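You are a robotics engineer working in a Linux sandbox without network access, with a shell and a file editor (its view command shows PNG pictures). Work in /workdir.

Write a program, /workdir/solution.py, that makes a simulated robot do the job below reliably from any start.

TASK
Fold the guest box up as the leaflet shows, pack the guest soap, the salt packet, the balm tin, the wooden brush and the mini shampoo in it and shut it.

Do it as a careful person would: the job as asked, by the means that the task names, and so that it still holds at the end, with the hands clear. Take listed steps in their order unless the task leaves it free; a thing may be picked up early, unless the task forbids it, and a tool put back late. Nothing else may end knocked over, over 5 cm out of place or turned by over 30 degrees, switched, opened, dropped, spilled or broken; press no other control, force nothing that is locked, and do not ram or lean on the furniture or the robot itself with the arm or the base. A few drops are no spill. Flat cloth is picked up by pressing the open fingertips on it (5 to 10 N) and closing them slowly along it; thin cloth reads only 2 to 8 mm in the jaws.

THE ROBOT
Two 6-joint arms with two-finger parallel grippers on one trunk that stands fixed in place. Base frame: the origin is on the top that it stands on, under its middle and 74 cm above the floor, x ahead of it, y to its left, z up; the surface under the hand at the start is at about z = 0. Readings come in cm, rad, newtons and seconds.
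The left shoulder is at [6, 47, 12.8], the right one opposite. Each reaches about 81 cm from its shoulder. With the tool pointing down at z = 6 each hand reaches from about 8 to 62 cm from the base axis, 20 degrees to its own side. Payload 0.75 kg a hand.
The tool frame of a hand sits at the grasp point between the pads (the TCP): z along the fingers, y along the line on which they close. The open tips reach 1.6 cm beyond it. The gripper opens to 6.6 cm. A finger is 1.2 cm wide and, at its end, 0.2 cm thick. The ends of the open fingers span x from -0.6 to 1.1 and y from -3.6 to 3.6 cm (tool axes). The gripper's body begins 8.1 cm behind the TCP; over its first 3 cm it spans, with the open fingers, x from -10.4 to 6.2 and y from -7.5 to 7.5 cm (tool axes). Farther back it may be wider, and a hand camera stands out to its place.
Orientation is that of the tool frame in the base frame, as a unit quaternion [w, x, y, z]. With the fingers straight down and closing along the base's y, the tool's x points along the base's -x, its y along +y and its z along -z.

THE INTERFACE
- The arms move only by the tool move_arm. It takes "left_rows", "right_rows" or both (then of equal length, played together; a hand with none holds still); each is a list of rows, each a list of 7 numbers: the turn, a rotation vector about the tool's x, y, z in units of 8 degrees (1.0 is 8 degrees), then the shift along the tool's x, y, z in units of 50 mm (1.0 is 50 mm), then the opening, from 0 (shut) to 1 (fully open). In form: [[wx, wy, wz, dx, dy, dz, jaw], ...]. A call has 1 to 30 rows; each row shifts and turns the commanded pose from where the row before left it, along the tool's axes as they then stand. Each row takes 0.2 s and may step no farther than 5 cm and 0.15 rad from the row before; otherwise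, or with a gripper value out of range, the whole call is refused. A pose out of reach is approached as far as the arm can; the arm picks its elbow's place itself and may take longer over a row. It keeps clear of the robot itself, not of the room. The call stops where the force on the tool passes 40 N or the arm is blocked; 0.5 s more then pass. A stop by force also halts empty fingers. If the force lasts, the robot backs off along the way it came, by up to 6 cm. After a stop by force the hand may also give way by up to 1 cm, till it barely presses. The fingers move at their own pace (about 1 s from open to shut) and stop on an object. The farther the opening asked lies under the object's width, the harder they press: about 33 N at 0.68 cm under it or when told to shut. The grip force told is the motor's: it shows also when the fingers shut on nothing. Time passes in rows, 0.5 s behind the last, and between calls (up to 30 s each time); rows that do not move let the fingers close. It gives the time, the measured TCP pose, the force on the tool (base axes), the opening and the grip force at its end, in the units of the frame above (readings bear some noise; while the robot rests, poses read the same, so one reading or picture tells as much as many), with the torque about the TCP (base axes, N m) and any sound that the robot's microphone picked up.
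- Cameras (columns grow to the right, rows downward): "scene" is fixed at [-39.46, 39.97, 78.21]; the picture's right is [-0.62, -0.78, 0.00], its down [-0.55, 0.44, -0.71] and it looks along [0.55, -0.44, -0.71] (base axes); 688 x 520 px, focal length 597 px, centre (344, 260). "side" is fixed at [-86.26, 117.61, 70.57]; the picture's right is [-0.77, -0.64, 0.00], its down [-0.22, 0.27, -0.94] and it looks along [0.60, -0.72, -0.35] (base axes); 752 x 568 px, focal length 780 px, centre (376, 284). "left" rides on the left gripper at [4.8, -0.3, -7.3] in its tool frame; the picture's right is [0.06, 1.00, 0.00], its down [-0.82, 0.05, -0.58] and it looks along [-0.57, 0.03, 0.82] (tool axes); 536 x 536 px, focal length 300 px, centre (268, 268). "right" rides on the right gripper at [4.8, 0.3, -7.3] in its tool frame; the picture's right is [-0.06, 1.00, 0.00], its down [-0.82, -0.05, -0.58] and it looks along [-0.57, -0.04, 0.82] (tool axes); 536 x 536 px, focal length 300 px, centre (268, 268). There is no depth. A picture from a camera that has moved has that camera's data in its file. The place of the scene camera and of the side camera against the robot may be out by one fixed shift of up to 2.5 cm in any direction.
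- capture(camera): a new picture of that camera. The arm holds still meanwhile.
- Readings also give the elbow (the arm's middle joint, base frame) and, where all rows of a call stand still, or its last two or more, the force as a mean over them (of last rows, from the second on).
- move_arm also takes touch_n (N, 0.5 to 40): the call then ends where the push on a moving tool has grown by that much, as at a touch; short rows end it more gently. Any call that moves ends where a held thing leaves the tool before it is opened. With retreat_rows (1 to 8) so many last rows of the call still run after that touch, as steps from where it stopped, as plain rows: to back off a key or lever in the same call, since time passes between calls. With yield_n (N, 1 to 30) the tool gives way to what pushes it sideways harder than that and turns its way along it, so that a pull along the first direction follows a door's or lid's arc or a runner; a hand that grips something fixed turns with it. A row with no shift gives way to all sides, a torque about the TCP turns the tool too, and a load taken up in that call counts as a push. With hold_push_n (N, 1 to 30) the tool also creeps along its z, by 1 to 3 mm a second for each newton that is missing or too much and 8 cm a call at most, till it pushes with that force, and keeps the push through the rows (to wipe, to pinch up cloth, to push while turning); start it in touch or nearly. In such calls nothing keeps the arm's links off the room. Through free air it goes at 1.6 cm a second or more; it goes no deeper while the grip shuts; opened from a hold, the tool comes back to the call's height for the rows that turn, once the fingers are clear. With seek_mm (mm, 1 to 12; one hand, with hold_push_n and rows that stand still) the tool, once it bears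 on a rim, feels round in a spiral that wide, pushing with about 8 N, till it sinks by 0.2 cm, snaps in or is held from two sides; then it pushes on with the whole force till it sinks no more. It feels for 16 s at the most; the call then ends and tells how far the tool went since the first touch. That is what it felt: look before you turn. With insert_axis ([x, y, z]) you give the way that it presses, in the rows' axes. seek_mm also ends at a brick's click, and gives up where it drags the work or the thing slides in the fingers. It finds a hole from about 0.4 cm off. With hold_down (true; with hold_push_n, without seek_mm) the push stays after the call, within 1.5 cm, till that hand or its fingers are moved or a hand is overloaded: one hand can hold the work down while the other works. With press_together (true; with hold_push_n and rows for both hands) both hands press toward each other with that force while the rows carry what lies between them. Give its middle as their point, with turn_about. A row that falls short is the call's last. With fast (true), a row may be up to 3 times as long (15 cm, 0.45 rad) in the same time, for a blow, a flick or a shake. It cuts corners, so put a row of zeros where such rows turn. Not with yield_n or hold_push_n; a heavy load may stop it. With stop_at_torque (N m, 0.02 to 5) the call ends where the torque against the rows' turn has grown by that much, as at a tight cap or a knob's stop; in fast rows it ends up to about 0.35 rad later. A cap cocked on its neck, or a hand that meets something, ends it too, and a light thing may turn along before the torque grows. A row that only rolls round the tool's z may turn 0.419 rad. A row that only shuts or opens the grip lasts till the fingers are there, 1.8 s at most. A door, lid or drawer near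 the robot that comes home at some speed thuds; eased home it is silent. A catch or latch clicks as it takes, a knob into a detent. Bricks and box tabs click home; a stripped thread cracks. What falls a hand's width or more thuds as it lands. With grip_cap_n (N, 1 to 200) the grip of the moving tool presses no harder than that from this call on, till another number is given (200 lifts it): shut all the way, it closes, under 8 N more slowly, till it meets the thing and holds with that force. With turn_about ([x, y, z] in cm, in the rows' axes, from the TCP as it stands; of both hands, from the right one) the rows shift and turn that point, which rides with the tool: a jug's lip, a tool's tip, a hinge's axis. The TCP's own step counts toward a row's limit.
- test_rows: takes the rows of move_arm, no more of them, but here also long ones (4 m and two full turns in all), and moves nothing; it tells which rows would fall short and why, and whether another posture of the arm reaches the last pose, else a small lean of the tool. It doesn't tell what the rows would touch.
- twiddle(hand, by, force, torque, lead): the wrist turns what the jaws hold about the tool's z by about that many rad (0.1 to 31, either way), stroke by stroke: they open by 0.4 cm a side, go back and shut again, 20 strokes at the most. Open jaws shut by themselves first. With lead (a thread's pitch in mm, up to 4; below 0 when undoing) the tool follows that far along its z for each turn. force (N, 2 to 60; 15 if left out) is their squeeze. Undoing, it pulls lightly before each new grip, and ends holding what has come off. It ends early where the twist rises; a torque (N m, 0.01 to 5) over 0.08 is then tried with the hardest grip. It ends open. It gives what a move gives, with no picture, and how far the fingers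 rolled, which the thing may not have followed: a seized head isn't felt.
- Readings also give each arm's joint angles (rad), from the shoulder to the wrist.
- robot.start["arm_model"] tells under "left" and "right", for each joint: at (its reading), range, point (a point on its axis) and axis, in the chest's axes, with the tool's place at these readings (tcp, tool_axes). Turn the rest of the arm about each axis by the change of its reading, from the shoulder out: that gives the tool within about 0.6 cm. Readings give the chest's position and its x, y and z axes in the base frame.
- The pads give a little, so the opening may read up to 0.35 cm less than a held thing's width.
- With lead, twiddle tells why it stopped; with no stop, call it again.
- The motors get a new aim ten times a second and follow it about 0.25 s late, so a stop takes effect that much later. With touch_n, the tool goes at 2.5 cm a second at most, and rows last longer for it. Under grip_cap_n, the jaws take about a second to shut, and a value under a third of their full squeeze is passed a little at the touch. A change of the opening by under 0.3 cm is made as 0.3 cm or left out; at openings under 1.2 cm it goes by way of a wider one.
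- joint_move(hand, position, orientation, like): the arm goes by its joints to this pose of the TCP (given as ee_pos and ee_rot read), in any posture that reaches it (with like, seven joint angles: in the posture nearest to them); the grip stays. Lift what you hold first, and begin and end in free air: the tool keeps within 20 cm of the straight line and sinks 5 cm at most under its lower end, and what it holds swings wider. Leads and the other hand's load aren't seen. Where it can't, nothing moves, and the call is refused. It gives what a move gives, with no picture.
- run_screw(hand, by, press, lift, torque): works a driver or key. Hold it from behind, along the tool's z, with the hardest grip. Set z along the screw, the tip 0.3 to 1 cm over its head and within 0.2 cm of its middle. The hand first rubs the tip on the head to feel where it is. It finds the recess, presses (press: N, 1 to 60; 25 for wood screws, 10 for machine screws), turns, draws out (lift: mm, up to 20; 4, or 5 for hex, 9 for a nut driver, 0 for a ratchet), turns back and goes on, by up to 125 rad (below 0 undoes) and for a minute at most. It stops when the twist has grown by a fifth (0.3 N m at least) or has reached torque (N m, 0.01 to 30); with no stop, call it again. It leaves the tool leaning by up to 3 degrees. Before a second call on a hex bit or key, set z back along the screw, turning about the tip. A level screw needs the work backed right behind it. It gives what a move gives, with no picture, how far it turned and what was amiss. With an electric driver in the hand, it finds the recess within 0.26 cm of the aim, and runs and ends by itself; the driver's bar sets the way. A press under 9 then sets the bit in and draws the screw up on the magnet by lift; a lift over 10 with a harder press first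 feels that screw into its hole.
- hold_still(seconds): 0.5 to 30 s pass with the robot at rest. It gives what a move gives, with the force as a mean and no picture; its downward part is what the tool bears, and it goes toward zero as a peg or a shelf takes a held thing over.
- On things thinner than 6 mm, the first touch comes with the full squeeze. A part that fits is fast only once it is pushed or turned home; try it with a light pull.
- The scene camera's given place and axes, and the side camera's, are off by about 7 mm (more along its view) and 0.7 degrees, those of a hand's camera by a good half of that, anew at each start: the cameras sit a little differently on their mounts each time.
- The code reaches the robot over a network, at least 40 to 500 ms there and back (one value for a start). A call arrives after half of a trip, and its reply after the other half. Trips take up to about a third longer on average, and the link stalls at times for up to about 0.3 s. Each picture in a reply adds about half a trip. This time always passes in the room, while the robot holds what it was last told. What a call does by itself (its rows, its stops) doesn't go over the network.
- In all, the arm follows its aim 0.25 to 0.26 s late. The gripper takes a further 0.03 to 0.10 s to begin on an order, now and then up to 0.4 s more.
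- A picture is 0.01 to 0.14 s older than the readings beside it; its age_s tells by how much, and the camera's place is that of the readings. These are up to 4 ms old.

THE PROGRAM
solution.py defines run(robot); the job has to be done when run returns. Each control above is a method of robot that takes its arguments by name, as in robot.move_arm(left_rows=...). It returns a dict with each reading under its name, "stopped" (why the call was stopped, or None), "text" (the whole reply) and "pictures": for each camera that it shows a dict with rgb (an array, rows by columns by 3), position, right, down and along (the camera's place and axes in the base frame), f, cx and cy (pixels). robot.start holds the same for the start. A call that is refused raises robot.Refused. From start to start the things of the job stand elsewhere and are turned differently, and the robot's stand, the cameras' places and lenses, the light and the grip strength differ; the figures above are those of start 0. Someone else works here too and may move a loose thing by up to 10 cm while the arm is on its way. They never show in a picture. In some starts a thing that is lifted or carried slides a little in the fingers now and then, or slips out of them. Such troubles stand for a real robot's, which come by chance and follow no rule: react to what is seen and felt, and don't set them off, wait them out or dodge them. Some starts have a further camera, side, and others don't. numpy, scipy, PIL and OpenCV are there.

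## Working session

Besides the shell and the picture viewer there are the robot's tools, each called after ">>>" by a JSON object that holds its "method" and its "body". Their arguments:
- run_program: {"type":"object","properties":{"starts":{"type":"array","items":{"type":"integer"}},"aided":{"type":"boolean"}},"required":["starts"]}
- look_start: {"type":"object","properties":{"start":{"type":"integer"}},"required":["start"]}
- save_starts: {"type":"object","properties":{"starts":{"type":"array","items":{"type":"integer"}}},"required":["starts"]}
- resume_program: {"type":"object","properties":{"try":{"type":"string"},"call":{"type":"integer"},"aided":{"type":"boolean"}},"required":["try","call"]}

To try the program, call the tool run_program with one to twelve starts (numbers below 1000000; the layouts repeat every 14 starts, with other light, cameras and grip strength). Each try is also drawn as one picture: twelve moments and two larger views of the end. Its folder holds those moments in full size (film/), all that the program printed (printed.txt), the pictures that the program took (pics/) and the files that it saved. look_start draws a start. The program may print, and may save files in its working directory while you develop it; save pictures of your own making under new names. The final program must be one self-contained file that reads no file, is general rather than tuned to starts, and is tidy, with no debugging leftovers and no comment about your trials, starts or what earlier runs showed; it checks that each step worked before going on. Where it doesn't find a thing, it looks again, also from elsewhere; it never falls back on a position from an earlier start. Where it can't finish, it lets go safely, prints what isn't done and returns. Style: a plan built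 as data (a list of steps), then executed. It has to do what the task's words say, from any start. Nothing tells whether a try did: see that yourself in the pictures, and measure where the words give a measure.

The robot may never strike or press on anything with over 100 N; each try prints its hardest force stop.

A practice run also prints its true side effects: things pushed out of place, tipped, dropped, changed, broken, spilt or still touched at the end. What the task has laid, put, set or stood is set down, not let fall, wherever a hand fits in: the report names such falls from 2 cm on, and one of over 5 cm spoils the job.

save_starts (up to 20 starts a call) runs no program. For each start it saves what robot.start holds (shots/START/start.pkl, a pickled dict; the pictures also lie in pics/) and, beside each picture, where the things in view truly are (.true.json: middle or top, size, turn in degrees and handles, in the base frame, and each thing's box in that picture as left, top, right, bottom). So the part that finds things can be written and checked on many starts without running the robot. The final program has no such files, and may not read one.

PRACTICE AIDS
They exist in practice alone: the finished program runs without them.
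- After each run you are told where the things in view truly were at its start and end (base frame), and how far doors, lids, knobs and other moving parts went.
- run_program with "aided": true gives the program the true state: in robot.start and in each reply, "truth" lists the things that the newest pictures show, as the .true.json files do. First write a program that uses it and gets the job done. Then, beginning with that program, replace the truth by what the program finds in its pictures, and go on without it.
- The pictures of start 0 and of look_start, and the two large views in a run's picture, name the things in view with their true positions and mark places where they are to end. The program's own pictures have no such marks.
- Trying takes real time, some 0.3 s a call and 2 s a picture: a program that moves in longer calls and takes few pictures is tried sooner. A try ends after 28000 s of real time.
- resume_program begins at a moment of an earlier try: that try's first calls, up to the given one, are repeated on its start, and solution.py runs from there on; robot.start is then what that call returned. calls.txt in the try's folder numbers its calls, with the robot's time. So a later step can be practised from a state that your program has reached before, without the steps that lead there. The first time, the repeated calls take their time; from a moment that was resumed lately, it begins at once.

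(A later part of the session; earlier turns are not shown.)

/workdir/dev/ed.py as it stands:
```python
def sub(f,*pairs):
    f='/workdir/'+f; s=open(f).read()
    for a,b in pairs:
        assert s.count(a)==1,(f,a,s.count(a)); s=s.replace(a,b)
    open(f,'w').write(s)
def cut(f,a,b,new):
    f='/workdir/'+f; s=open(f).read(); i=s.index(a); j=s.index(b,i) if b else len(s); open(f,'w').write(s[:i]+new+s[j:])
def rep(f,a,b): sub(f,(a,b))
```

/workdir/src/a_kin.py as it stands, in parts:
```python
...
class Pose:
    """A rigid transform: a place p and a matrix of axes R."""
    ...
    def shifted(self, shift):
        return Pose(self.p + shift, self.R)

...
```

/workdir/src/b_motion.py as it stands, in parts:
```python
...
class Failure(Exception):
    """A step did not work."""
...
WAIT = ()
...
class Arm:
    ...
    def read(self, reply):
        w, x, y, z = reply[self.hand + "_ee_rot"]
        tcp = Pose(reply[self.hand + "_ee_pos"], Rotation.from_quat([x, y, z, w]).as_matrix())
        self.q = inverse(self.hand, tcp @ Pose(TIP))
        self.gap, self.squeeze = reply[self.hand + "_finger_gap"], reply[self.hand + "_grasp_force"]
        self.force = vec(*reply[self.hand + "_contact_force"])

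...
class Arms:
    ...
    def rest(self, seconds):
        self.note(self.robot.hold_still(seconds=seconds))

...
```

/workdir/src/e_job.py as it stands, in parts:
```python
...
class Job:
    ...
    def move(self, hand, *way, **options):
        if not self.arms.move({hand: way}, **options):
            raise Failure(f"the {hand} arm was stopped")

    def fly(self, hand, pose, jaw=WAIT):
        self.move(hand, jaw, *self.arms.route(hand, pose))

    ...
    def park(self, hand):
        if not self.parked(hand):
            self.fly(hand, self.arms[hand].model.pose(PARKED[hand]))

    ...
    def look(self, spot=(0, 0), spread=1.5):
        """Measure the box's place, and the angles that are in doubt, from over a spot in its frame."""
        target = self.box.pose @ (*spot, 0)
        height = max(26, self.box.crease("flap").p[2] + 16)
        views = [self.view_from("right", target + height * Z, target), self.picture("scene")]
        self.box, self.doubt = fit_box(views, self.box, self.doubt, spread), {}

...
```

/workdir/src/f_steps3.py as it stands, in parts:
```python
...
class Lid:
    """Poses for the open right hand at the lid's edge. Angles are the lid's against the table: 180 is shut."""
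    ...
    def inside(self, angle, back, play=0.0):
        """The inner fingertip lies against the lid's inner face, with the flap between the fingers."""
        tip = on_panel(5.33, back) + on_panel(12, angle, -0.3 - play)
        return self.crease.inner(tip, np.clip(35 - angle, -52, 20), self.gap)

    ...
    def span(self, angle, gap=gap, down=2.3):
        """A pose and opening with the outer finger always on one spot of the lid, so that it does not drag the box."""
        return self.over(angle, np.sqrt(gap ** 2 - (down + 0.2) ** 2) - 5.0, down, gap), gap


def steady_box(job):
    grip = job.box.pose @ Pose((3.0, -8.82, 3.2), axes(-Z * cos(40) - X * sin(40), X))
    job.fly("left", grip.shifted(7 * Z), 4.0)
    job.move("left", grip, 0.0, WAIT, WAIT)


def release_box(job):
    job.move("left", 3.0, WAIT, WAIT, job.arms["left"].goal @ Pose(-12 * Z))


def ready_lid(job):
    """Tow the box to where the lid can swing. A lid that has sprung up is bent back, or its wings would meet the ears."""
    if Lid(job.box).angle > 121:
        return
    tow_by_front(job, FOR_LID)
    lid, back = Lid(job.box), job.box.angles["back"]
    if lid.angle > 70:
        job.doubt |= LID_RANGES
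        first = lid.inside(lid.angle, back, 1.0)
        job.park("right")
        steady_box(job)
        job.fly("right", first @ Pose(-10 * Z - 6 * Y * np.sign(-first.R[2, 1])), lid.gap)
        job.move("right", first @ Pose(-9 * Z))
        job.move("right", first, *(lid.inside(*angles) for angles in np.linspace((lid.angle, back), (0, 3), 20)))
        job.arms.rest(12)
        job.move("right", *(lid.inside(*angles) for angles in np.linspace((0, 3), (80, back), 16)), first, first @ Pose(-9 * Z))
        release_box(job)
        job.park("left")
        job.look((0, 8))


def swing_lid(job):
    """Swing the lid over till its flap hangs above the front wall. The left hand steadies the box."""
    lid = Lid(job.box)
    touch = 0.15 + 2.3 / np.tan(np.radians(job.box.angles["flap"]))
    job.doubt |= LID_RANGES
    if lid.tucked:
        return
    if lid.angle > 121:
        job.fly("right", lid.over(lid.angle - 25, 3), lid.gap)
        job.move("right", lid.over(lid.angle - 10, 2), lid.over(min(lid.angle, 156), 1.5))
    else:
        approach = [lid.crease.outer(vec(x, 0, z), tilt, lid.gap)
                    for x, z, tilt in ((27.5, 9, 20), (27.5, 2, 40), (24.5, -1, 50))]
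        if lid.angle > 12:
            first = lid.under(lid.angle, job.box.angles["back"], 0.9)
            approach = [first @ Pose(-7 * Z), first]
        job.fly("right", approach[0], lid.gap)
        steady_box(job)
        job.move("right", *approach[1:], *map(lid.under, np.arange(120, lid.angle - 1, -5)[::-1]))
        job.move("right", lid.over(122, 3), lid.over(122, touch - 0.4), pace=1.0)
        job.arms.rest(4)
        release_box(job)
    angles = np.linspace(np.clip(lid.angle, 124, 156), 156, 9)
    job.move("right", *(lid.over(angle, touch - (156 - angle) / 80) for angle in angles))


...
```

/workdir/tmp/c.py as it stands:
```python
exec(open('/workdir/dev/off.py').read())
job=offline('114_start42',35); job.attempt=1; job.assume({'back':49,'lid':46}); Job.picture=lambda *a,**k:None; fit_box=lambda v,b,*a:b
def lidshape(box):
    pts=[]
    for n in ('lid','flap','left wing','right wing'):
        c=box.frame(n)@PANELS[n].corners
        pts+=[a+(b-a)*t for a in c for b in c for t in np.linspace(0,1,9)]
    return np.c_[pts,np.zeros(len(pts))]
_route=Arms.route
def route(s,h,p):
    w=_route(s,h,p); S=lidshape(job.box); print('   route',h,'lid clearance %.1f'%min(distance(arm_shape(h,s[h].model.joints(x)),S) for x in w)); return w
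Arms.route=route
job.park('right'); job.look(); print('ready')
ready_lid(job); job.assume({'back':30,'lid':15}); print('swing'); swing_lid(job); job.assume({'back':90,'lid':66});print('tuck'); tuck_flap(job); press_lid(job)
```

```bash
cd /workdir && python3 - <<'E'
exec(open('dev/ed.py').read())
s=open('src/f_steps3.py').read()
a=s.index('        first = lid.inside('); b=s.index('def swing_lid')
s=s[:a]+'''        first = lid.inside(lid.angle, back, 1.0)
        way = [(first @ Pose(-9 * Z)).shifted(6 * Z), first @ Pose(-9 * Z), first,
               *(lid.inside(*angles) for angles in np.linspace((lid.angle, back), (0, 3), 20))]
        job.park("right")
        steady_box(job)
        job.fly("right", way[0], lid.gap)
        job.move("right", *way)
        job.arms.rest(12)
        job.move("right", *way[::-1])
        job.park("right")
        release_box(job)
        job.park("left")
        job.look((0, 8))


'''+s[b:]
open('src/f_steps3.py','w').write(s)
E
python3 tmp/c.py | head -22
cat > tmp/x.py <<'E'
FRAMES[17]='front'
def _layout(spy): return spy.start['truth'] and next(np.array(t['centre'][:2]) for t in spy.start['truth'] if t['name']=='guest box')
_jm=Job.move; DONE=[]
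def _inj(job,hand,*way,**k):
    _jm(job,hand,*way,**k)
    if len(way)==3 and isinstance(way[1],tuple) and len(way[1])==2 and way[1][1]==5.1 and way[1][0].p[2]<7.2 and not DONE:
        DONE.append(1); c=_layout(job.arms.robot); lid=Lid(job.box)
        if min(np.linalg.norm(c-p) for p in ((11.5,-15.9),(6.9,-17.6),(13,-17.2)))<0.3:
            job.arms.rest(5); _jm(job,'right',*(lid.span(a,5.1) for a in range(168,150,-3)),lid.span(150),WAIT,WAIT,*(lid.span(a) for a in range(145,120,-5))); raise Failure('INJECTED open')
        if np.linalg.norm(c-(6.8,-19.9))<0.3: raise Failure('INJECTED hooked')
Job.move=_inj
E
dev/mk --loud 17,34,35,36,37 -x tmp/x.py
```

```text
   route right lid clearance 4.6
   right 10 to [ 16.99 -31.3   36.62] clear 14.7 joint margin 0.27
   route right lid clearance 8.7
   right 15 to [ 15.14 -18.81  27.46] clear 16.9 joint margin 0.27
ready
   route right lid clearance 9.5
   right 13 to [ 16.99 -31.3   36.62] clear 16.9 joint margin 0.27
   route left lid clearance 6.9
   left 23 to [ 23.47 -15.78  10.2 ] clear 7.1 joint margin 0.27
   left 6 to [ 23.47 -15.78   3.2 ] clear 4.0 joint margin 0.33
   route right lid clearance 6.1
   right 12 to [  9.34 -19.44  30.12] clear 7.4 joint margin 0.12
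   right 26 to [-14.96 -18.86  -0.38] clear 2.0 joint margin 0.12
   right 26 to [  9.34 -19.44  30.12] clear 2.0 joint margin 0.12
   route right lid clearance 7.1
   right 12 to [ 16.99 -31.3   36.62] clear 7.4 joint margin 0.12
   left 7 to [23.65 -8.07 12.39] clear 4.0 joint margin 0.33
   route left lid clearance 10.9
   left 19 to [17.3  32.73 36.58] clear 6.1 joint margin 0.27
   route right lid clearance 4.7
   right 13 to [  7.19 -18.41  27.46] clear 16.6 joint margin 0.27
swing
```

>>> {"method": "run_program", "body": {"starts": [68,69,70,72,73,74,75,77,46,86], "aided": true}}

```text
start 68: the program ran to its end; ended at 563 s after 253 calls; force stops 1, the hardest at 40 N; side effects: none; picture: runs/128_start68/film.png
truly, at the start (base frame, cm): guest box middle [4.4, -18.3, 0.2], turned 7.0 degrees; guest soap middle [16.9, -59.0, 1.1], turned 53.0 degrees; guest box inside top [4.4, -18.1, 0.3], turned 7.0 degrees; salt packet middle [52.0, 22.9, 1.1], turned -16.0 degrees; balm tin middle [31.6, -42.5, 1.0], turned -71.0 degrees; wooden brush middle [8.0, 21.6, 1.1], turned -8.0 degrees; mini shampoo middle [20.2, 26.7, 1.1], turned -1.0 degrees; pocket tissue pack middle [49.0, 37.0, 5.3], turned -98.0 degrees; guest box right front ear middle [18.0, -28.4, 0.2], turned to -0.0 degrees (shut 90.0, open 0.0); guest box inner wall middle [6.6, -35.9, 0.2], turned to -0.0 degrees (shut 90.0, open 0.0); guest box wall top middle [6.2, -33.0, 0.2], turned to -0.0 degrees (shut 90.0, open 0.0); bath salts jar middle [50.0, -54.0, 5.5], turned -90.0 degrees; guest box front wall middle [5.8, -30.0, 0.2], turned to -0.0 degrees (shut 90.0, open 0.0); guest box right side middle [16.6, -16.8, 0.2], turned to 0.0 degrees (shut 90.0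, open 0.0); guest box leaflet middle [43.2, -8.6, 13.3], turned -90.0 degrees; bubble bath bottle middle [51.0, -64.0, 11.5], turned -104.0 degrees
truly, at the end (base frame, cm): guest box middle [-2.4, -19.1, 0.2], turned 1.0 degrees; guest soap middle [16.9, -59.0, 1.1], turned 53.0 degrees; guest box inside top [-2.4, -19.0, 0.3], turned 1.0 degrees; salt packet middle [52.0, 22.9, 1.1], turned -16.0 degrees; balm tin middle [31.6, -42.5, 1.0], turned -71.0 degrees; wooden brush middle [8.0, 21.6, 1.1], turned -8.0 degrees; mini shampoo middle [20.2, 26.7, 1.1], turned -1.0 degrees; guest box right front ear middle [8.2, -30.7, 2.8], turned to -15.1 degrees (shut 90.0, open 0.0); guest box right side middle [7.4, -19.0, 2.8], turned to 88.1 degrees (shut 90.0, open 0.0); guest box front wall middle [-2.3, -31.0, 0.2], turned to 0.0 degrees (shut 90.0, open 0.0); guest box wall top middle [-2.2, -34.0, 0.2], turned to 0.0 degrees (shut 90.0, open 0.0); guest box inner wall middle [-2.2, -36.9, 0.2], turned to -0.0 degrees (shut 90.0, open 0.0); guest box right back ear middle [8.0, -7.4, 2.8], turned to -15.3 degrees (shut 90.0, open 0.0); pocket tissue pack middle [49.0, 37.0, 5.3], turned -98.0 degrees
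truly, parts that move: guest box right front ear turns from 90 (shut) to 0 (open) degrees: -0 at the start, -37 to 0.1 on the way, -15.1 at the end; guest box inner wall turns from 90 (shut) to 0 (open) degrees: -0 at the start, -0 to -0 on the way, -0 at the end; guest box wall top turns from 90 (shut) to 0 (open) degrees: -0 at the start, -0 to -0 on the way, 0 at the end; guest box front wall turns from 90 (shut) to 0 (open) degrees: -0 at the start, -0 to 0.3 on the way, 0 at the end; guest box right side turns from 90 (shut) to 0 (open) degrees: 0 at the start, 0 to 150.9 on the way, 88.1 at the end; guest box left front ear turns from 90 (shut) to 0 (open) degrees: -0 at the start, -27.8 to 0.4 on the way, -11 at the end; guest box back wall turns from 90 (shut) to 0 (open) degrees: -0 at the start, -0.1 to 0.7 on the way, 0 at the end; guest box left side turns from 90 (shut) to 0 (open) degrees: 0 at the start, 0 to 148.3 on the way, 87.1 at the end
fold the ears in: the right hand has no free way to [ 7.2 -6.7  9.5]
fold the ears in: the right hand has no free way to [ 8.1 -6.6  9.5]
fold the ears in: the right hand has no free way to [ 8.2 -6.5  9.5]
fold the ears in: the right hand has no free way to [ 8.2 -6.3  9.5]
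fold the ears in: the right hand has no free way to [ 8.2 -6.3  9.5]
fold the ears in: the right hand has no free way to [ 8.4 -6.2  9.5]
fold the ears in: the right hand has no free way to [ 8.4 -6.1  9.5]
Not done: fold the ears in; roll the front wall over the ears and lock it; fold the lid's right wing; fold the lid's left wing and its flap; tow the box to where both hands reach in; pack the guest soap; pack the salt packet; pack the balm tin; pack the wooden brush; pack the mini shampoo; shut the lid; press the front wall home and draw back

start 69: the program ran to its end; ended at 1081 s after 408 calls; force stops 0; side effects: none; picture: runs/128_start69/film.png
truly, at the start (base frame, cm): guest box middle [11.5, -15.9, 0.2], turned -5.0 degrees; guest soap middle [26.2, -47.3, 1.1], turned 149.0 degrees; guest box inside top [11.5, -15.8, 0.3], turned -5.0 degrees; salt packet middle [38.6, 24.6, 1.1], turned -53.0 degrees; balm tin middle [35.8, -53.8, 1.0], turned 41.0 degrees; wooden brush middle [6.3, 22.9, 1.1], turned 28.0 degrees; mini shampoo middle [20.1, 26.9, 1.1], turned 29.0 degrees; guest box right lid wing middle [25.0, 6.4, 0.2], turned to 0.0 degrees (shut 90.0, open 0.0); guest box right back ear middle [24.9, -5.4, 0.2], turned to 0.0 degrees (shut 90.0, open 0.0); guest box leaflet middle [40.8, -14.0, 13.3], turned -88.0 degrees; guest box lid middle [13.7, 7.1, 0.2], turned to 0.0 degrees (shut 90.0, open 0.0); guest box back wall middle [12.6, -4.2, 0.2], turned to -0.0 degrees (shut 90.0, open 0.0); guest box right side middle [23.7, -17.1, 0.2], turned to 0.0 degrees (shut 90.0, open 0.0); guest box lid flap middle [14.7, 17.9, 0.2], turned to 0.0 degrees (shut 90.0, open 0.0); guest box right front ear middle [22.6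, -28.8, 0.2], turned to -0.0 degrees (shut 90.0, open 0.0); guest box left lid wing middle [2.5, 8.5, 0.2], turned to 0.0 degrees (shut 90.0, open 0.0)
truly, at the end (base frame, cm): guest box middle [15.9, -18.5, 0.2], turned 88.0 degrees; guest soap middle [19.1, -22.6, 1.4], turned -92.0 degrees; guest box inside top [15.7, -18.5, 0.3], turned 88.0 degrees; salt packet middle [19.8, -14.9, 1.4], turned -93.0 degrees; balm tin middle [12.6, -24.2, 1.3], turned 144.0 degrees; wooden brush middle [9.8, -17.5, 1.4], turned 90.0 degrees; mini shampoo middle [14.4, -16.7, 1.4], turned -91.0 degrees; guest box lid flap middle [6.9, -18.2, 21.7], turned to 78.5 degrees (shut 90.0, open 0.0); guest box left lid wing middle [5.8, -27.3, 13.0], turned to 92.4 degrees (shut 90.0, open 0.0); guest box lid middle [4.0, -18.1, 12.8], turned to 45.6 degrees (shut 90.0, open 0.0); guest box left side middle [15.6, -28.1, 2.8], turned to 89.0 degrees (shut 90.0, open 0.0); guest box wall top middle [24.7, -18.7, 5.5], turned to 85.5 degrees (shut 90.0, open 0.0); guest box right lid wing middle [6.3, -9.0, 13.0], turned to 90.3 degrees (shut 90.0, open 0.0); guest box left front ear middle [24.5, -25.5, 2.9], turned to 89.6 degrees (shut 90.0, open 0.0); guest box left back ear middle [6.8, -25.0, 2.9], turned to 88.3 degrees (shut 90.0, open 0.0); guest box inner wall middle [24.4, -18.7, 2.9], turned to 93.7 degrees (shut 90.0, open 0.0)
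truly, parts that move: guest box right lid wing turns from 90 (shut) to 0 (open) degrees: 0 at the start, 0 to 156.2 on the way, 90.3 at the end; guest box right back ear turns from 90 (shut) to 0 (open) degrees: 0 at the start, -37.6 to 152.4 on the way, 89.5 at the end; guest box lid turns from 90 (shut) to 0 (open) degrees: 0 at the start, -3.6 to 78.8 on the way, 45.6 at the end; guest box back wall turns from 90 (shut) to 0 (open) degrees: -0 at the start, -2.1 to 90.5 on the way, 56 at the end; guest box right side turns from 90 (shut) to 0 (open) degrees: 0 at the start, 0 to 151 on the way, 89.5 at the end; guest box lid flap turns from 90 (shut) to 0 (open) degrees: 0 at the start, 0 to 133.6 on the way, 78.5 at the end; guest box right front ear turns from 90 (shut) to 0 (open) degrees: -0 at the start, -37.2 to 151.1 on the way, 89.6 at the end; guest box left lid wing turns from 90 (shut) to 0 (open) degrees: 0 at the start, 0 to 162.9 on the way, 92.4 at the end
shut the lid: the right arm was stopped
shut the lid: it found no way there; nothing moved
shut the lid: it found no way there; nothing moved
shut the lid: it found no way there; nothing moved
shut the lid: it found no way there; nothing moved
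shut the lid: it found no way there; nothing moved
shut the lid: it found no way there; nothing moved
Not done: shut the lid; press the front wall home and draw back

start 70: the program ran to its end; ended at 1344 s after 440 calls; force stops 0; side effects: none; picture: runs/128_start70/film.png
truly, at the start (base frame, cm): guest box middle [6.9, -17.6, 0.2], turned -6.0 degrees; guest soap middle [36.8, -44.6, 1.1], turned 117.0 degrees; guest box inside top [6.9, -17.5, 0.3], turned -6.0 degrees; salt packet middle [38.5, 27.5, 1.1], turned -124.0 degrees; balm tin middle [25.7, -32.9, 1.0], turned 54.0 degrees; wooden brush middle [4.0, 30.7, 1.1], turned 99.0 degrees; mini shampoo middle [23.2, 28.4, 1.1], turned -113.0 degrees; guest box leaflet middle [38.9, -0.6, 13.3], turned -77.0 degrees; guest box right lid wing middle [20.5, 4.6, 0.2], turned to 0.0 degrees (shut 90.0, open 0.0); guest box right back ear middle [20.3, -7.2, 0.2], turned to 0.0 degrees (shut 90.0, open 0.0); guest box right front ear middle [18.0, -30.5, 0.2], turned to -0.0 degrees (shut 90.0, open 0.0); guest box lid flap middle [10.3, 16.2, 0.2], turned to 0.0 degrees (shut 90.0, open 0.0); guest box lid middle [9.2, 5.4, 0.2], turned to 0.0 degrees (shut 90.0, open 0.0); guest box right side middle [19.2, -18.9, 0.2], turned to 0.0 degrees (shut 90.0, open 0.0); bath salts jar middle [55.0, -54.0, 5.5], turned -90.0 degrees; guest box back wall middle [8.1, -5.9, 0.2], turned to -0.0 degrees (shut 90.0, open 0.0)
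truly, at the end (base frame, cm): guest box middle [16.1, -18.3, 0.2], turned 86.0 degrees; guest soap middle [18.7, -23.0, 1.4], turned -94.0 degrees; guest box inside top [15.9, -18.2, 0.3], turned 86.0 degrees; salt packet middle [20.1, -14.7, 1.4], turned 86.0 degrees; balm tin middle [12.2, -23.7, 1.3], turned 128.0 degrees; wooden brush middle [10.0, -16.9, 1.4], turned -93.0 degrees; mini shampoo middle [14.7, -16.4, 1.4], turned -94.0 degrees; guest box lid flap middle [6.5, -17.5, 21.7], turned to 78.8 degrees (shut 90.0, open 0.0); guest box left lid wing middle [5.3, -26.6, 13.0], turned to 91.6 degrees (shut 90.0, open 0.0); guest box lid middle [3.9, -17.3, 12.8], turned to 44.8 degrees (shut 90.0, open 0.0); guest box left side middle [15.3, -27.9, 2.8], turned to 89.0 degrees (shut 90.0, open 0.0); guest box right lid wing middle [6.7, -8.4, 13.0], turned to 92.0 degrees (shut 90.0, open 0.0); guest box wall top middle [24.9, -18.9, 5.5], turned to 84.5 degrees (shut 90.0, open 0.0); guest box left front ear middle [24.3, -25.7, 2.9], turned to 89.6 degrees (shut 90.0, open 0.0); guest box left back ear middle [6.7, -24.3, 2.9], turned to 88.4 degrees (shut 90.0, open 0.0); guest box inner wall middle [24.5, -18.9, 2.9], turned to 94.7 degrees (shut 90.0, open 0.0)
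truly, parts that move: guest box right lid wing turns from 90 (shut) to 0 (open) degrees: 0 at the start, 0 to 158.6 on the way, 92 at the end; guest box right back ear turns from 90 (shut) to 0 (open) degrees: 0 at the start, -32.6 to 153.9 on the way, 90 at the end; guest box right front ear turns from 90 (shut) to 0 (open) degrees: -0 at the start, -32.1 to 150.4 on the way, 89.6 at the end; guest box lid flap turns from 90 (shut) to 0 (open) degrees: 0 at the start, -0.1 to 133.8 on the way, 78.8 at the end; guest box lid turns from 90 (shut) to 0 (open) degrees: 0 at the start, -3.6 to 78.1 on the way, 44.8 at the end; guest box right side turns from 90 (shut) to 0 (open) degrees: 0 at the start, 0 to 149.4 on the way, 90.3 at the end; guest box back wall turns from 90 (shut) to 0 (open) degrees: -0 at the start, -2.8 to 90.5 on the way, 77.3 at the end; guest box front wall turns from 90 (shut) to 0 (open) degrees: -0 at the start, -0 to 90.5 on the way, 89.5 at the end
shut the lid: the right arm was stopped
shut the lid: it found no way there; nothing moved
shut the lid: it found no way there; nothing moved
shut the lid: it found no way there; nothing moved
shut the lid: it found no way there; nothing moved
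shut the lid: it found no way there; nothing moved
shut the lid: it found no way there; nothing moved
Not done: shut the lid; press the front wall home and draw back

start 72: the program ran to its end; ended at 1362 s after 470 calls; force stops 1, the hardest at 44 N; side effects: none; picture: runs/128_start72/film.png
truly, at the start (base frame, cm): guest box middle [10.4, -22.3, 0.2], turned 37.0 degrees; guest soap middle [36.4, -51.0, 1.1], turned 17.0 degrees; guest box inside top [10.3, -22.1, 0.3], turned 37.0 degrees; salt packet middle [29.4, 37.9, 1.1], turned -19.0 degrees; balm tin middle [21.6, -50.4, 1.0], turned 171.0 degrees; wooden brush middle [8.1, 33.4, 1.1], turned -156.0 degrees; mini shampoo middle [7.3, 18.3, 1.1], turned -63.0 degrees; pocket tissue pack middle [54.0, 37.0, 5.3], turned -98.0 degrees; guest box inner wall middle [21.1, -36.5, 0.2], turned to -0.0 degrees (shut 90.0, open 0.0); guest box wall top middle [19.3, -34.1, 0.2], turned to -0.0 degrees (shut 90.0, open 0.0); guest box right front ear middle [27.3, -24.3, 0.2], turned to -0.0 degrees (shut 90.0, open 0.0); bath salts jar middle [55.0, -54.0, 5.5], turned -90.0 degrees; guest box front wall middle [17.5, -31.7, 0.2], turned to -0.0 degrees (shut 90.0, open 0.0); bubble bath bottle middle [56.0, -64.0, 11.5], turned -104.0 degrees; guest box left front ear middle [7.6, -39.1, 0.2], turned to -0.0 degrees (shut 90.0, open 0.0); guest box right side middle [20.2, -14.9, 0.2], turned to 0.0 degrees (shut 90.0, open 0.0)
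truly, at the end (base frame, cm): guest box middle [14.8, -18.2, 0.2], turned 90.0 degrees; guest soap middle [17.9, -22.1, 1.4], turned 90.0 degrees; guest box inside top [14.6, -18.2, 0.3], turned 90.0 degrees; salt packet middle [18.6, -14.3, 1.4], turned -90.0 degrees; balm tin middle [11.5, -23.7, 1.3], turned -63.0 degrees; wooden brush middle [8.8, -17.2, 1.4], turned 93.0 degrees; mini shampoo middle [13.3, -16.5, 1.4], turned -89.0 degrees; guest box left lid wing middle [14.4, -27.3, 3.6], turned to 93.3 degrees (shut 90.0, open 0.0); guest box lid middle [14.1, -18.2, 5.7], turned to 90.9 degrees (shut 90.0, open 0.0); guest box left side middle [14.7, -27.9, 2.8], turned to 89.4 degrees (shut 90.0, open 0.0); guest box wall top middle [23.7, -18.3, 5.5], turned to 89.1 degrees (shut 90.0, open 0.0); guest box lid flap middle [22.8, -18.3, 3.7], turned to 88.6 degrees (shut 90.0, open 0.0); guest box left back ear middle [5.9, -24.9, 2.8], turned to 89.4 degrees (shut 90.0, open 0.0); guest box inner wall middle [23.3, -18.3, 2.9], turned to 90.1 degrees (shut 90.0, open 0.0); guest box front wall middle [24.0, -18.3, 2.8], turned to 89.5 degrees (shut 90.0, open 0.0); guest box back wall middle [5.5, -18.2, 2.8], turned to 87.5 degrees (shut 90.0, open 0.0)
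truly, parts that move: guest box inner wall turns from 90 (shut) to 0 (open) degrees: -0 at the start, -0 to 110.7 on the way, 90.1 at the end; guest box wall top turns from 90 (shut) to 0 (open) degrees: -0 at the start, -0 to 97.8 on the way, 89.1 at the end; guest box right front ear turns from 90 (shut) to 0 (open) degrees: -0 at the start, -31.9 to 150.5 on the way, 89.6 at the end; guest box front wall turns from 90 (shut) to 0 (open) degrees: -0 at the start, -0.1 to 90.8 on the way, 89.5 at the end; guest box left front ear turns from 90 (shut) to 0 (open) degrees: -0 at the start, -27.8 to 150.2 on the way, 89.6 at the end; guest box right side turns from 90 (shut) to 0 (open) degrees: 0 at the start, 0 to 149.4 on the way, 89.4 at the end; guest box left side turns from 90 (shut) to 0 (open) degrees: 0 at the start, 0 to 148.2 on the way, 89.4 at the end; guest box back wall turns from 90 (shut) to 0 (open) degrees: -0 at the start, -2.1 to 90.5 on the way, 87.5 at the end
stand both side walls up: the right arm was stopped

start 73: the program ran to its end; ended at 1424 s after 461 calls; force stops 0; side effects: none; picture: runs/128_start73/film.png
truly, at the start (base frame, cm): guest box middle [13.0, -17.2, 0.2], turned 10.0 degrees; guest soap middle [29.5, -39.2, 1.1], turned -18.0 degrees; guest box inside top [13.0, -17.0, 0.3], turned 10.0 degrees; salt packet middle [21.0, 25.8, 1.1], turned -44.0 degrees; balm tin middle [28.0, -47.7, 1.0], turned -97.0 degrees; wooden brush middle [9.6, 29.0, 1.1], turned -165.0 degrees; mini shampoo middle [20.7, 35.8, 1.1], turned -94.0 degrees; guest box leaflet middle [42.9, -9.6, 13.3], turned -96.0 degrees; guest box right lid wing middle [20.0, 7.9, 0.2], turned to 0.0 degrees (shut 90.0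, open 0.0); guest box right back ear middle [23.1, -3.4, 0.2], turned to 0.0 degrees (shut 90.0, open 0.0); guest box right side middle [25.1, -15.0, 0.2], turned to 0.0 degrees (shut 90.0, open 0.0); guest box right front ear middle [27.2, -26.6, 0.2], turned to -0.0 degrees (shut 90.0, open 0.0); guest box lid middle [8.9, 5.6, 0.2], turned to 0.0 degrees (shut 90.0, open 0.0); guest box back wall middle [10.9, -5.5, 0.2], turned to -0.0 degrees (shut 90.0, open 0.0); guest box lid flap middle [7.0, 16.3, 0.2], turned to 0.0 degrees (shut 90.0, open 0.0); guest box inner wall middle [16.1, -34.6, 0.2], turned to -0.0 degrees (shut 90.0, open 0.0)
truly, at the end (base frame, cm): guest box middle [15.9, -18.2, 0.2], turned 89.0 degrees; guest soap middle [19.0, -22.2, 1.4], turned 90.0 degrees; guest box inside top [15.8, -18.2, 0.3], turned 89.0 degrees; salt packet middle [19.7, -14.1, 1.4], turned -91.0 degrees; balm tin middle [12.7, -23.7, 1.3], turned -8.0 degrees; wooden brush middle [10.0, -16.9, 1.4], turned -90.0 degrees; mini shampoo middle [14.5, -15.4, 1.4], turned 89.0 degrees; guest box lid flap middle [6.7, -18.0, 21.7], turned to 79.1 degrees (shut 90.0, open 0.0); guest box left lid wing middle [5.8, -27.1, 13.0], turned to 93.9 degrees (shut 90.0, open 0.0); guest box lid middle [3.9, -18.0, 12.8], turned to 45.4 degrees (shut 90.0, open 0.0); guest box left side middle [15.7, -27.9, 2.8], turned to 89.0 degrees (shut 90.0, open 0.0); guest box wall top middle [24.8, -18.4, 5.5], turned to 85.9 degrees (shut 90.0, open 0.0); guest box right lid wing middle [6.1, -9.0, 13.0], turned to 95.8 degrees (shut 90.0, open 0.0); guest box left front ear middle [24.6, -25.2, 2.9], turned to 89.6 degrees (shut 90.0, open 0.0); guest box left back ear middle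 [6.9, -24.8, 2.9], turned to 89.3 degrees (shut 90.0, open 0.0); guest box inner wall middle [24.4, -18.4, 2.9], turned to 93.3 degrees (shut 90.0, open 0.0)
truly, parts that move: guest box right lid wing turns from 90 (shut) to 0 (open) degrees: 0 at the start, 0 to 161 on the way, 95.8 at the end; guest box right back ear turns from 90 (shut) to 0 (open) degrees: 0 at the start, -31.5 to 153.5 on the way, 88.6 at the end; guest box right side turns from 90 (shut) to 0 (open) degrees: 0 at the start, 0 to 149.1 on the way, 89.1 at the end; guest box right front ear turns from 90 (shut) to 0 (open) degrees: -0 at the start, -31 to 150.9 on the way, 89.6 at the end; guest box lid turns from 90 (shut) to 0 (open) degrees: 0 at the start, -2 to 78.8 on the way, 45.4 at the end; guest box back wall turns from 90 (shut) to 0 (open) degrees: -0 at the start, -2.6 to 90.5 on the way, 76.8 at the end; guest box lid flap turns from 90 (shut) to 0 (open) degrees: 0 at the start, -0.1 to 134.2 on the way, 79.1 at the end; guest box inner wall turns from 90 (shut) to 0 (open) degrees: -0 at the start, -0 to 109.5 on the way, 93.3 at the end
shut the lid: INJECTED open
shut the lid: it found no way there; nothing moved
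shut the lid: it found no way there; nothing moved
shut the lid: it found no way there; nothing moved
shut the lid: it found no way there; nothing moved
shut the lid: it found no way there; nothing moved
shut the lid: it found no way there; nothing moved
Not done: shut the lid; press the front wall home and draw back

start 74: the program ran to its end; ended at 1245 s after 398 calls; force stops 0; side effects: none; picture: runs/128_start74/film.png
truly, at the start (base frame, cm): guest box middle [8.0, -21.7, 0.2], turned 10.0 degrees; guest soap middle [28.4, -49.2, 1.1], turned 11.0 degrees; guest box inside top [7.9, -21.5, 0.3], turned 10.0 degrees; salt packet middle [53.1, 20.9, 1.1], turned -86.0 degrees; balm tin middle [41.5, -51.1, 1.0], turned -32.0 degrees; wooden brush middle [12.7, 21.6, 1.1], turned 126.0 degrees; mini shampoo middle [32.7, 18.1, 1.1], turned 170.0 degrees; pocket tissue pack middle [54.0, 37.0, 5.3], turned -98.0 degrees; guest box right front ear middle [22.2, -31.0, 0.2], turned to -0.0 degrees (shut 90.0, open 0.0); guest box inner wall middle [11.2, -39.2, 0.2], turned to -0.0 degrees (shut 90.0, open 0.0); guest box wall top middle [10.7, -36.3, 0.2], turned to -0.0 degrees (shut 90.0, open 0.0); guest box front wall middle [10.1, -33.3, 0.2], turned to -0.0 degrees (shut 90.0, open 0.0); guest box right side middle [20.1, -19.4, 0.2], turned to 0.0 degrees (shut 90.0, open 0.0); guest box leaflet middle [40.3, -11.9, 13.3], turned -87.0 degrees; bath salts jar middle [55.0, -54.0, 5.5], turned -90.0 degrees; guest box left front ear middle [-2.0, -35.5, 0.2], turned to -0.0 degrees (shut 90.0, open 0.0)
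truly, at the end (base frame, cm): guest box middle [15.3, -18.9, 0.2], turned 89.0 degrees; guest soap middle [18.5, -22.7, 1.4], turned 89.0 degrees; guest box inside top [15.1, -18.9, 0.3], turned 89.0 degrees; salt packet middle [19.0, -15.1, 1.4], turned -91.0 degrees; balm tin middle [12.1, -24.3, 1.3], turned 117.0 degrees; wooden brush middle [8.9, -17.5, 1.4], turned 92.0 degrees; mini shampoo middle [13.8, -15.0, 1.4], turned 90.0 degrees; guest box left lid wing middle [14.8, -27.8, 3.6], turned to 96.1 degrees (shut 90.0, open 0.0); guest box lid middle [14.6, -18.9, 5.7], turned to 91.0 degrees (shut 90.0, open 0.0); guest box left side middle [15.1, -28.5, 2.8], turned to 89.5 degrees (shut 90.0, open 0.0); guest box wall top middle [24.1, -19.0, 5.5], turned to 90.5 degrees (shut 90.0, open 0.0); guest box left front ear middle [24.0, -25.8, 2.8], turned to 89.6 degrees (shut 90.0, open 0.0); guest box lid flap middle [23.3, -19.0, 3.7], turned to 88.5 degrees (shut 90.0, open 0.0); guest box left back ear middle [6.3, -25.4, 2.8], turned to 89.5 degrees (shut 90.0, open 0.0); guest box inner wall middle [23.8, -19.0, 2.8], turned to 88.7 degrees (shut 90.0, open 0.0); guest box front wall middle [24.5, -19.0, 2.8], turned to 89.5 degrees (shut 90.0, open 0.0)
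truly, parts that move: guest box right front ear turns from 90 (shut) to 0 (open) degrees: -0 at the start, -39.4 to 150.7 on the way, 89.6 at the end; guest box inner wall turns from 90 (shut) to 0 (open) degrees: -0 at the start, -0 to 110.9 on the way, 88.7 at the end; guest box wall top turns from 90 (shut) to 0 (open) degrees: -0 at the start, -0 to 98 on the way, 90.5 at the end; guest box front wall turns from 90 (shut) to 0 (open) degrees: -0 at the start, -0 to 90.9 on the way, 89.5 at the end; guest box right side turns from 90 (shut) to 0 (open) degrees: 0 at the start, 0 to 151.5 on the way, 89.5 at the end; guest box left front ear turns from 90 (shut) to 0 (open) degrees: -0 at the start, -28.2 to 150.5 on the way, 89.6 at the end; guest box left side turns from 90 (shut) to 0 (open) degrees: 0 at the start, 0 to 148.5 on the way, 89.5 at the end; guest box back wall turns from 90 (shut) to 0 (open) degrees: -0 at the start, -2.8 to 90.5 on the way, 87.6 at the end

start 75: the program ran to its end; ended at 1783 s after 583 calls; force stops 5, the hardest at 56 N; side effects: none; picture: runs/128_start75/film.png
truly, at the start (base frame, cm): guest box middle [6.8, -19.9, 0.2], turned 14.0 degrees; guest soap middle [27.7, -55.0, 1.1], turned 61.0 degrees; guest box inside top [6.7, -19.7, 0.3], turned 14.0 degrees; salt packet middle [14.6, 19.5, 1.1], turned -40.0 degrees; balm tin middle [19.8, -44.6, 1.0], turned 18.0 degrees; wooden brush middle [37.0, 6.2, 1.1], turned 43.0 degrees; mini shampoo middle [31.3, 27.0, 1.1], turned -160.0 degrees; pocket tissue pack middle [54.0, 37.0, 5.3], turned -98.0 degrees; guest box leaflet middle [48.5, -20.8, 13.3], turned -88.0 degrees; guest box right front ear middle [21.6, -28.3, 0.2], turned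 to -0.0 degrees (shut 90.0, open 0.0); guest box inner wall middle [11.1, -37.1, 0.2], turned to -0.0 degrees (shut 90.0, open 0.0); guest box wall top middle [10.4, -34.3, 0.2], turned to -0.0 degrees (shut 90.0, open 0.0); guest box front wall middle [9.7, -31.4, 0.2], turned to -0.0 degrees (shut 90.0, open 0.0); guest box right side middle [18.7, -16.9, 0.2], turned to 0.0 degrees (shut 90.0, open 0.0); bath salts jar middle [55.0, -54.0, 5.5], turned -90.0 degrees; bubble bath bottle middle [56.0, -64.0, 11.5], turned -104.0 degrees
truly, at the end (base frame, cm): guest box middle [14.4, -18.9, 0.2], turned 90.0 degrees; guest soap middle [17.6, -22.4, 1.4], turned 91.0 degrees; guest box inside top [14.3, -18.9, 0.3], turned 90.0 degrees; salt packet middle [17.9, -14.6, 1.4], turned -89.0 degrees; balm tin middle [11.2, -24.4, 1.3], turned 89.0 degrees; wooden brush middle [8.8, -17.3, 1.4], turned 83.0 degrees; mini shampoo middle [12.5, -15.3, 1.4], turned 91.0 degrees; guest box left lid wing middle [-3.7, -28.0, 9.6], turned to 89.6 degrees (shut 90.0, open 0.0); guest box wall top middle [23.3, -18.9, 5.5], turned to 81.5 degrees (shut 90.0, open 0.0); guest box left side middle [14.4, -28.6, 2.8], turned to 88.8 degrees (shut 90.0, open 0.0); guest box lid flap middle [-8.8, -18.8, 16.6], turned to 78.9 degrees (shut 90.0, open 0.0); guest box left front ear middle [23.2, -25.7, 2.9], turned to 89.6 degrees (shut 90.0, open 0.0); guest box left back ear middle [5.6, -25.6, 2.9], turned to 89.9 degrees (shut 90.0, open 0.0); guest box inner wall middle [22.9, -18.9, 2.9], turned to 97.6 degrees (shut 90.0, open 0.0); guest box front wall middle [23.6, -18.9, 2.8], turned to 89.5 degrees (shut 90.0, open 0.0); guest box lid middle [-5.1, -18.8, 8.0], turned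 to 43.1 degrees (shut 90.0, open 0.0)
truly, parts that move: guest box right front ear turns from 90 (shut) to 0 (open) degrees: -0 at the start, -38 to 150.7 on the way, 89.6 at the end; guest box inner wall turns from 90 (shut) to 0 (open) degrees: -0 at the start, -0.2 to 110.5 on the way, 97.6 at the end; guest box wall top turns from 90 (shut) to 0 (open) degrees: -0 at the start, -0.3 to 97.2 on the way, 81.5 at the end; guest box front wall turns from 90 (shut) to 0 (open) degrees: -0 at the start, -0.1 to 90.6 on the way, 89.5 at the end; guest box right side turns from 90 (shut) to 0 (open) degrees: 0 at the start, 0 to 151.1 on the way, 88.8 at the end; guest box left front ear turns from 90 (shut) to 0 (open) degrees: -0 at the start, -27.8 to 150 on the way, 89.6 at the end; guest box left side turns from 90 (shut) to 0 (open) degrees: 0 at the start, 0 to 148.3 on the way, 88.8 at the end; guest box back wall turns from 90 (shut) to 0 (open) degrees: -0 at the start, -1.8 to 90.5 on the way, 10.2 at the end
roll the front wall over the ears and lock it: the right arm was stopped
shut the lid: INJECTED hooked
shut the lid: the right arm was stopped
shut the lid: the right arm was stopped
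shut the lid: the right arm was stopped
shut the lid: the right arm was stopped
shut the lid: the lid does not stay shut
shut the lid: the lid does not stay shut
Not done: shut the lid; press the front wall home and draw back

start 77: the program ran to its end; ended at 2240 s after 712 calls; force stops 0; side effects: none; picture: runs/128_start77/film.png
truly, at the start (base frame, cm): guest box middle [7.2, -19.6, 0.2], turned 5.0 degrees; guest soap middle [43.3, -38.6, 1.1], turned 79.0 degrees; guest box inside top [7.2, -19.4, 0.3], turned 5.0 degrees; salt packet middle [24.2, 30.7, 1.1], turned 14.0 degrees; balm tin middle [28.7, -36.0, 1.0], turned 167.0 degrees; wooden brush middle [1.7, 25.2, 1.1], turned -95.0 degrees; mini shampoo middle [15.8, 29.6, 1.1], turned 83.0 degrees; guest box leaflet middle [46.2, -1.3, 13.3], turned -82.0 degrees; guest box right back ear middle [18.4, -6.8, 0.2], turned to 0.0 degrees (shut 90.0, open 0.0); guest box right lid wing middle [16.3, 4.8, 0.2], turned to 0.0 degrees (shut 90.0, open 0.0); guest box right side middle [19.5, -18.5, 0.2], turned to 0.0 degrees (shut 90.0, open 0.0); guest box back wall middle [6.1, -7.8, 0.2], turned to -0.0 degrees (shut 90.0, open 0.0); guest box lid middle [5.1, 3.4, 0.2], turned to 0.0 degrees (shut 90.0, open 0.0); guest box right front ear middle [20.5, -30.2, 0.2], turned to -0.0 degrees (shut 90.0, open 0.0); guest box lid flap middle [4.1, 14.2, 0.2], turned to 0.0 degrees (shut 90.0, open 0.0); guest box wall top middle [8.6, -34.4, 0.2], turned to -0.0 degrees (shut 90.0, open 0.0)
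truly, at the end (base frame, cm): guest box middle [15.4, -18.4, 0.2], turned 89.0 degrees; guest soap middle [18.6, -22.4, 1.4], turned 89.0 degrees; guest box inside top [15.3, -18.4, 0.3], turned 89.0 degrees; salt packet middle [19.4, -14.4, 1.4], turned -89.0 degrees; balm tin middle [12.1, -23.9, 1.3], turned -127.0 degrees; wooden brush middle [9.4, -17.3, 1.4], turned -88.0 degrees; mini shampoo middle [14.2, -14.8, 1.4], turned 89.0 degrees; guest box left lid wing middle [15.0, -27.4, 3.8], turned to 95.1 degrees (shut 90.0, open 0.0); guest box lid middle [14.7, -18.4, 5.9], turned to 89.9 degrees (shut 90.0, open 0.0); guest box left side middle [15.3, -28.1, 2.8], turned to 89.3 degrees (shut 90.0, open 0.0); guest box wall top middle [24.3, -18.6, 5.5], turned to 89.1 degrees (shut 90.0, open 0.0); guest box left front ear middle [24.2, -25.3, 2.8], turned to 89.6 degrees (shut 90.0, open 0.0); guest box lid flap middle [23.4, -18.5, 4.0], turned to 89.3 degrees (shut 90.0, open 0.0); guest box left back ear middle [6.5, -25.1, 2.8], turned to 89.4 degrees (shut 90.0, open 0.0); guest box inner wall middle [23.9, -18.6, 2.9], turned to 90.1 degrees (shut 90.0, open 0.0); guest box front wall middle [24.6, -18.6, 2.8], turned to 89.5 degrees (shut 90.0, open 0.0)
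truly, parts that move: guest box right back ear turns from 90 (shut) to 0 (open) degrees: 0 at the start, -31.9 to 151.7 on the way, 89.6 at the end; guest box right lid wing turns from 90 (shut) to 0 (open) degrees: 0 at the start, 0 to 158 on the way, 92.6 at the end; guest box right side turns from 90 (shut) to 0 (open) degrees: 0 at the start, 0 to 149.2 on the way, 89.3 at the end; guest box back wall turns from 90 (shut) to 0 (open) degrees: -0 at the start, -3.6 to 90.5 on the way, 90.5 at the end; guest box lid turns from 90 (shut) to 0 (open) degrees: 0 at the start, -2.8 to 91 on the way, 89.9 at the end; guest box right front ear turns from 90 (shut) to 0 (open) degrees: -0 at the start, -31.4 to 150.4 on the way, 89.6 at the end; guest box lid flap turns from 90 (shut) to 0 (open) degrees: 0 at the start, 0 to 135.9 on the way, 89.3 at the end; guest box wall top turns from 90 (shut) to 0 (open) degrees: -0 at the start, -0 to 98 on the way, 89.1 at the end
pack the wooden brush: the wooden brush is not to be seen
pack the wooden brush: the wooden brush is not to be seen
pack the wooden brush: the wooden brush is not to be seen
pack the wooden brush: the wooden brush is not to be seen

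start 46: the program ran to its end; ended at 1133 s after 422 calls; force stops 1, the hardest at 40 N; side effects: none; picture: runs/128_start46/film.png
truly, at the start (base frame, cm): guest box middle [8.0, -21.7, 0.2], turned 10.0 degrees; guest soap middle [28.4, -49.2, 1.1], turned 11.0 degrees; guest box inside top [7.9, -21.5, 0.3], turned 10.0 degrees; salt packet middle [53.1, 20.9, 1.1], turned -86.0 degrees; balm tin middle [41.5, -51.1, 1.0], turned -32.0 degrees; wooden brush middle [12.7, 21.6, 1.1], turned 126.0 degrees; mini shampoo middle [32.8, 18.1, 1.1], turned 170.0 degrees; guest box right front ear middle [22.2, -31.0, 0.2], turned to -0.0 degrees (shut 90.0, open 0.0); pocket tissue pack middle [54.0, 37.0, 5.3], turned -98.0 degrees; guest box inner wall middle [11.2, -39.2, 0.2], turned to -0.0 degrees (shut 90.0, open 0.0); guest box wall top middle [10.6, -36.3, 0.2], turned to -0.0 degrees (shut 90.0, open 0.0); guest box front wall middle [10.1, -33.3, 0.2], turned to -0.0 degrees (shut 90.0, open 0.0); guest box right side middle [20.1, -19.5, 0.2], turned to 0.0 degrees (shut 90.0, open 0.0); guest box leaflet middle [40.3, -11.9, 13.3], turned -87.0 degrees; bath salts jar middle [55.0, -54.0, 5.5], turned -90.0 degrees; guest box right back ear middle [17.9, -7.9, 0.2], turned to 0.0 degrees (shut 90.0, open 0.0)
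truly, at the end (base frame, cm): guest box middle [15.2, -18.5, 0.2], turned 89.0 degrees; guest soap middle [18.3, -22.1, 1.4], turned 89.0 degrees; guest box inside top [15.1, -18.5, 0.3], turned 89.0 degrees; salt packet middle [19.1, -14.7, 1.4], turned -90.0 degrees; balm tin middle [11.9, -23.6, 1.3], turned 117.0 degrees; wooden brush middle [8.8, -17.4, 1.4], turned 92.0 degrees; mini shampoo middle [13.7, -14.9, 1.4], turned 90.0 degrees; guest box left lid wing middle [14.8, -27.6, 4.2], turned to 91.6 degrees (shut 90.0, open 0.0); guest box lid middle [14.4, -18.4, 6.3], turned to 87.3 degrees (shut 90.0, open 0.0); guest box left side middle [15.1, -28.1, 2.8], turned to 89.2 degrees (shut 90.0, open 0.0); guest box wall top middle [24.1, -18.6, 5.5], turned to 86.3 degrees (shut 90.0, open 0.0); guest box lid flap middle [23.2, -18.6, 4.9], turned to 90.9 degrees (shut 90.0, open 0.0); guest box left front ear middle [24.0, -25.4, 2.8], turned to 89.6 degrees (shut 90.0, open 0.0); guest box left back ear middle [6.3, -25.1, 2.8], turned to 89.4 degrees (shut 90.0, open 0.0); guest box inner wall middle [23.7, -18.6, 2.9], turned to 92.9 degrees (shut 90.0, open 0.0); guest box front wall middle [24.4, -18.6, 2.8], turned to 89.5 degrees (shut 90.0, open 0.0)
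truly, parts that move: guest box right front ear turns from 90 (shut) to 0 (open) degrees: -0 at the start, -30.8 to 152 on the way, 89.6 at the end; guest box inner wall turns from 90 (shut) to 0 (open) degrees: -0 at the start, -0 to 110.3 on the way, 92.9 at the end; guest box wall top turns from 90 (shut) to 0 (open) degrees: -0 at the start, -0 to 93.6 on the way, 86.3 at the end; guest box front wall turns from 90 (shut) to 0 (open) degrees: -0 at the start, -0 to 90.5 on the way, 89.5 at the end; guest box right side turns from 90 (shut) to 0 (open) degrees: 0 at the start, 0 to 149.1 on the way, 89.2 at the end; guest box right back ear turns from 90 (shut) to 0 (open) degrees: 0 at the start, -31.3 to 154.4 on the way, 89.6 at the end; guest box left front ear turns from 90 (shut) to 0 (open) degrees: -0 at the start, -22.4 to 150.7 on the way, 89.6 at the end; guest box left side turns from 90 (shut) to 0 (open) degrees: 0 at the start, 0 to 146 on the way, 89.2 at the end

start 86: the program ran to its end; ended at 1261 s after 469 calls; force stops 0; side effects: none; picture: runs/128_start86/film.png
truly, at the start (base frame, cm): guest box middle [10.4, -22.3, 0.2], turned 37.0 degrees; guest soap middle [36.4, -50.9, 1.1], turned 17.0 degrees; guest box inside top [10.3, -22.1, 0.3], turned 37.0 degrees; salt packet middle [29.4, 38.0, 1.1], turned -19.0 degrees; balm tin middle [21.6, -50.4, 1.0], turned 171.0 degrees; wooden brush middle [8.1, 33.4, 1.1], turned -156.0 degrees; mini shampoo middle [7.3, 18.4, 1.1], turned -63.0 degrees; pocket tissue pack middle [54.0, 37.0, 5.3], turned -98.0 degrees; guest box inner wall middle [21.1, -36.5, 0.2], turned to -0.0 degrees (shut 90.0, open 0.0); guest box wall top middle [19.3, -34.1, 0.2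], turned to -0.0 degrees (shut 90.0, open 0.0); bath salts jar middle [55.0, -54.0, 5.5], turned -90.0 degrees; guest box right front ear middle [27.3, -24.3, 0.2], turned to -0.0 degrees (shut 90.0, open 0.0); guest box front wall middle [17.5, -31.7, 0.2], turned to -0.0 degrees (shut 90.0, open 0.0); bubble bath bottle middle [56.0, -64.0, 11.5], turned -104.0 degrees; guest box right side middle [20.2, -14.9, 0.2], turned to 0.0 degrees (shut 90.0, open 0.0)
truly, at the end (base frame, cm): guest box middle [15.1, -18.2, 0.2], turned 90.0 degrees; guest soap middle [18.6, -22.5, 1.4], turned 90.0 degrees; guest box inside top [14.9, -18.2, 0.3], turned 90.0 degrees; salt packet middle [18.7, -14.1, 1.4], turned -90.0 degrees; balm tin middle [12.3, -23.7, 1.3], turned -52.0 degrees; wooden brush middle [9.1, -17.5, 1.4], turned 91.0 degrees; mini shampoo middle [13.8, -16.4, 1.4], turned -89.0 degrees; guest box left lid wing middle [14.8, -27.3, 3.5], turned to 93.5 degrees (shut 90.0, open 0.0); guest box lid middle [14.4, -18.2, 5.6], turned to 91.6 degrees (shut 90.0, open 0.0); guest box left side middle [15.1, -27.9, 2.8], turned to 89.3 degrees (shut 90.0, open 0.0); guest box wall top middle [23.9, -18.2, 5.5], turned to 87.9 degrees (shut 90.0, open 0.0); guest box lid flap middle [23.1, -18.2, 3.5], turned to 88.0 degrees (shut 90.0, open 0.0); guest box left back ear middle [6.3, -25.0, 2.8], turned to 89.4 degrees (shut 90.0, open 0.0); guest box inner wall middle [23.6, -18.2, 2.9], turned to 91.4 degrees (shut 90.0, open 0.0); guest box front wall middle [24.3, -18.2, 2.8], turned to 89.5 degrees (shut 90.0, open 0.0); guest box back wall middle [5.8, -18.2, 2.8], turned to 87.6 degrees (shut 90.0, open 0.0)
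truly, parts that move: guest box inner wall turns from 90 (shut) to 0 (open) degrees: -0 at the start, -0 to 109.8 on the way, 91.4 at the end; guest box wall top turns from 90 (shut) to 0 (open) degrees: -0 at the start, -0.1 to 98.4 on the way, 87.9 at the end; guest box right front ear turns from 90 (shut) to 0 (open) degrees: -0 at the start, -40.8 to 151.3 on the way, 89.6 at the end; guest box front wall turns from 90 (shut) to 0 (open) degrees: -0 at the start, -0 to 90.6 on the way, 89.5 at the end; guest box right side turns from 90 (shut) to 0 (open) degrees: 0 at the start, 0 to 151.9 on the way, 90.9 at the end; guest box left side turns from 90 (shut) to 0 (open) degrees: 0 at the start, 0 to 145.3 on the way, 89.3 at the end; guest box back wall turns from 90 (shut) to 0 (open) degrees: -0 at the start, -1.2 to 90.5 on the way, 87.6 at the end; guest box right back ear turns from 90 (shut) to 0 (open) degrees: 0 at the start, -41.1 to 155.1 on the way, 90 at the end
```

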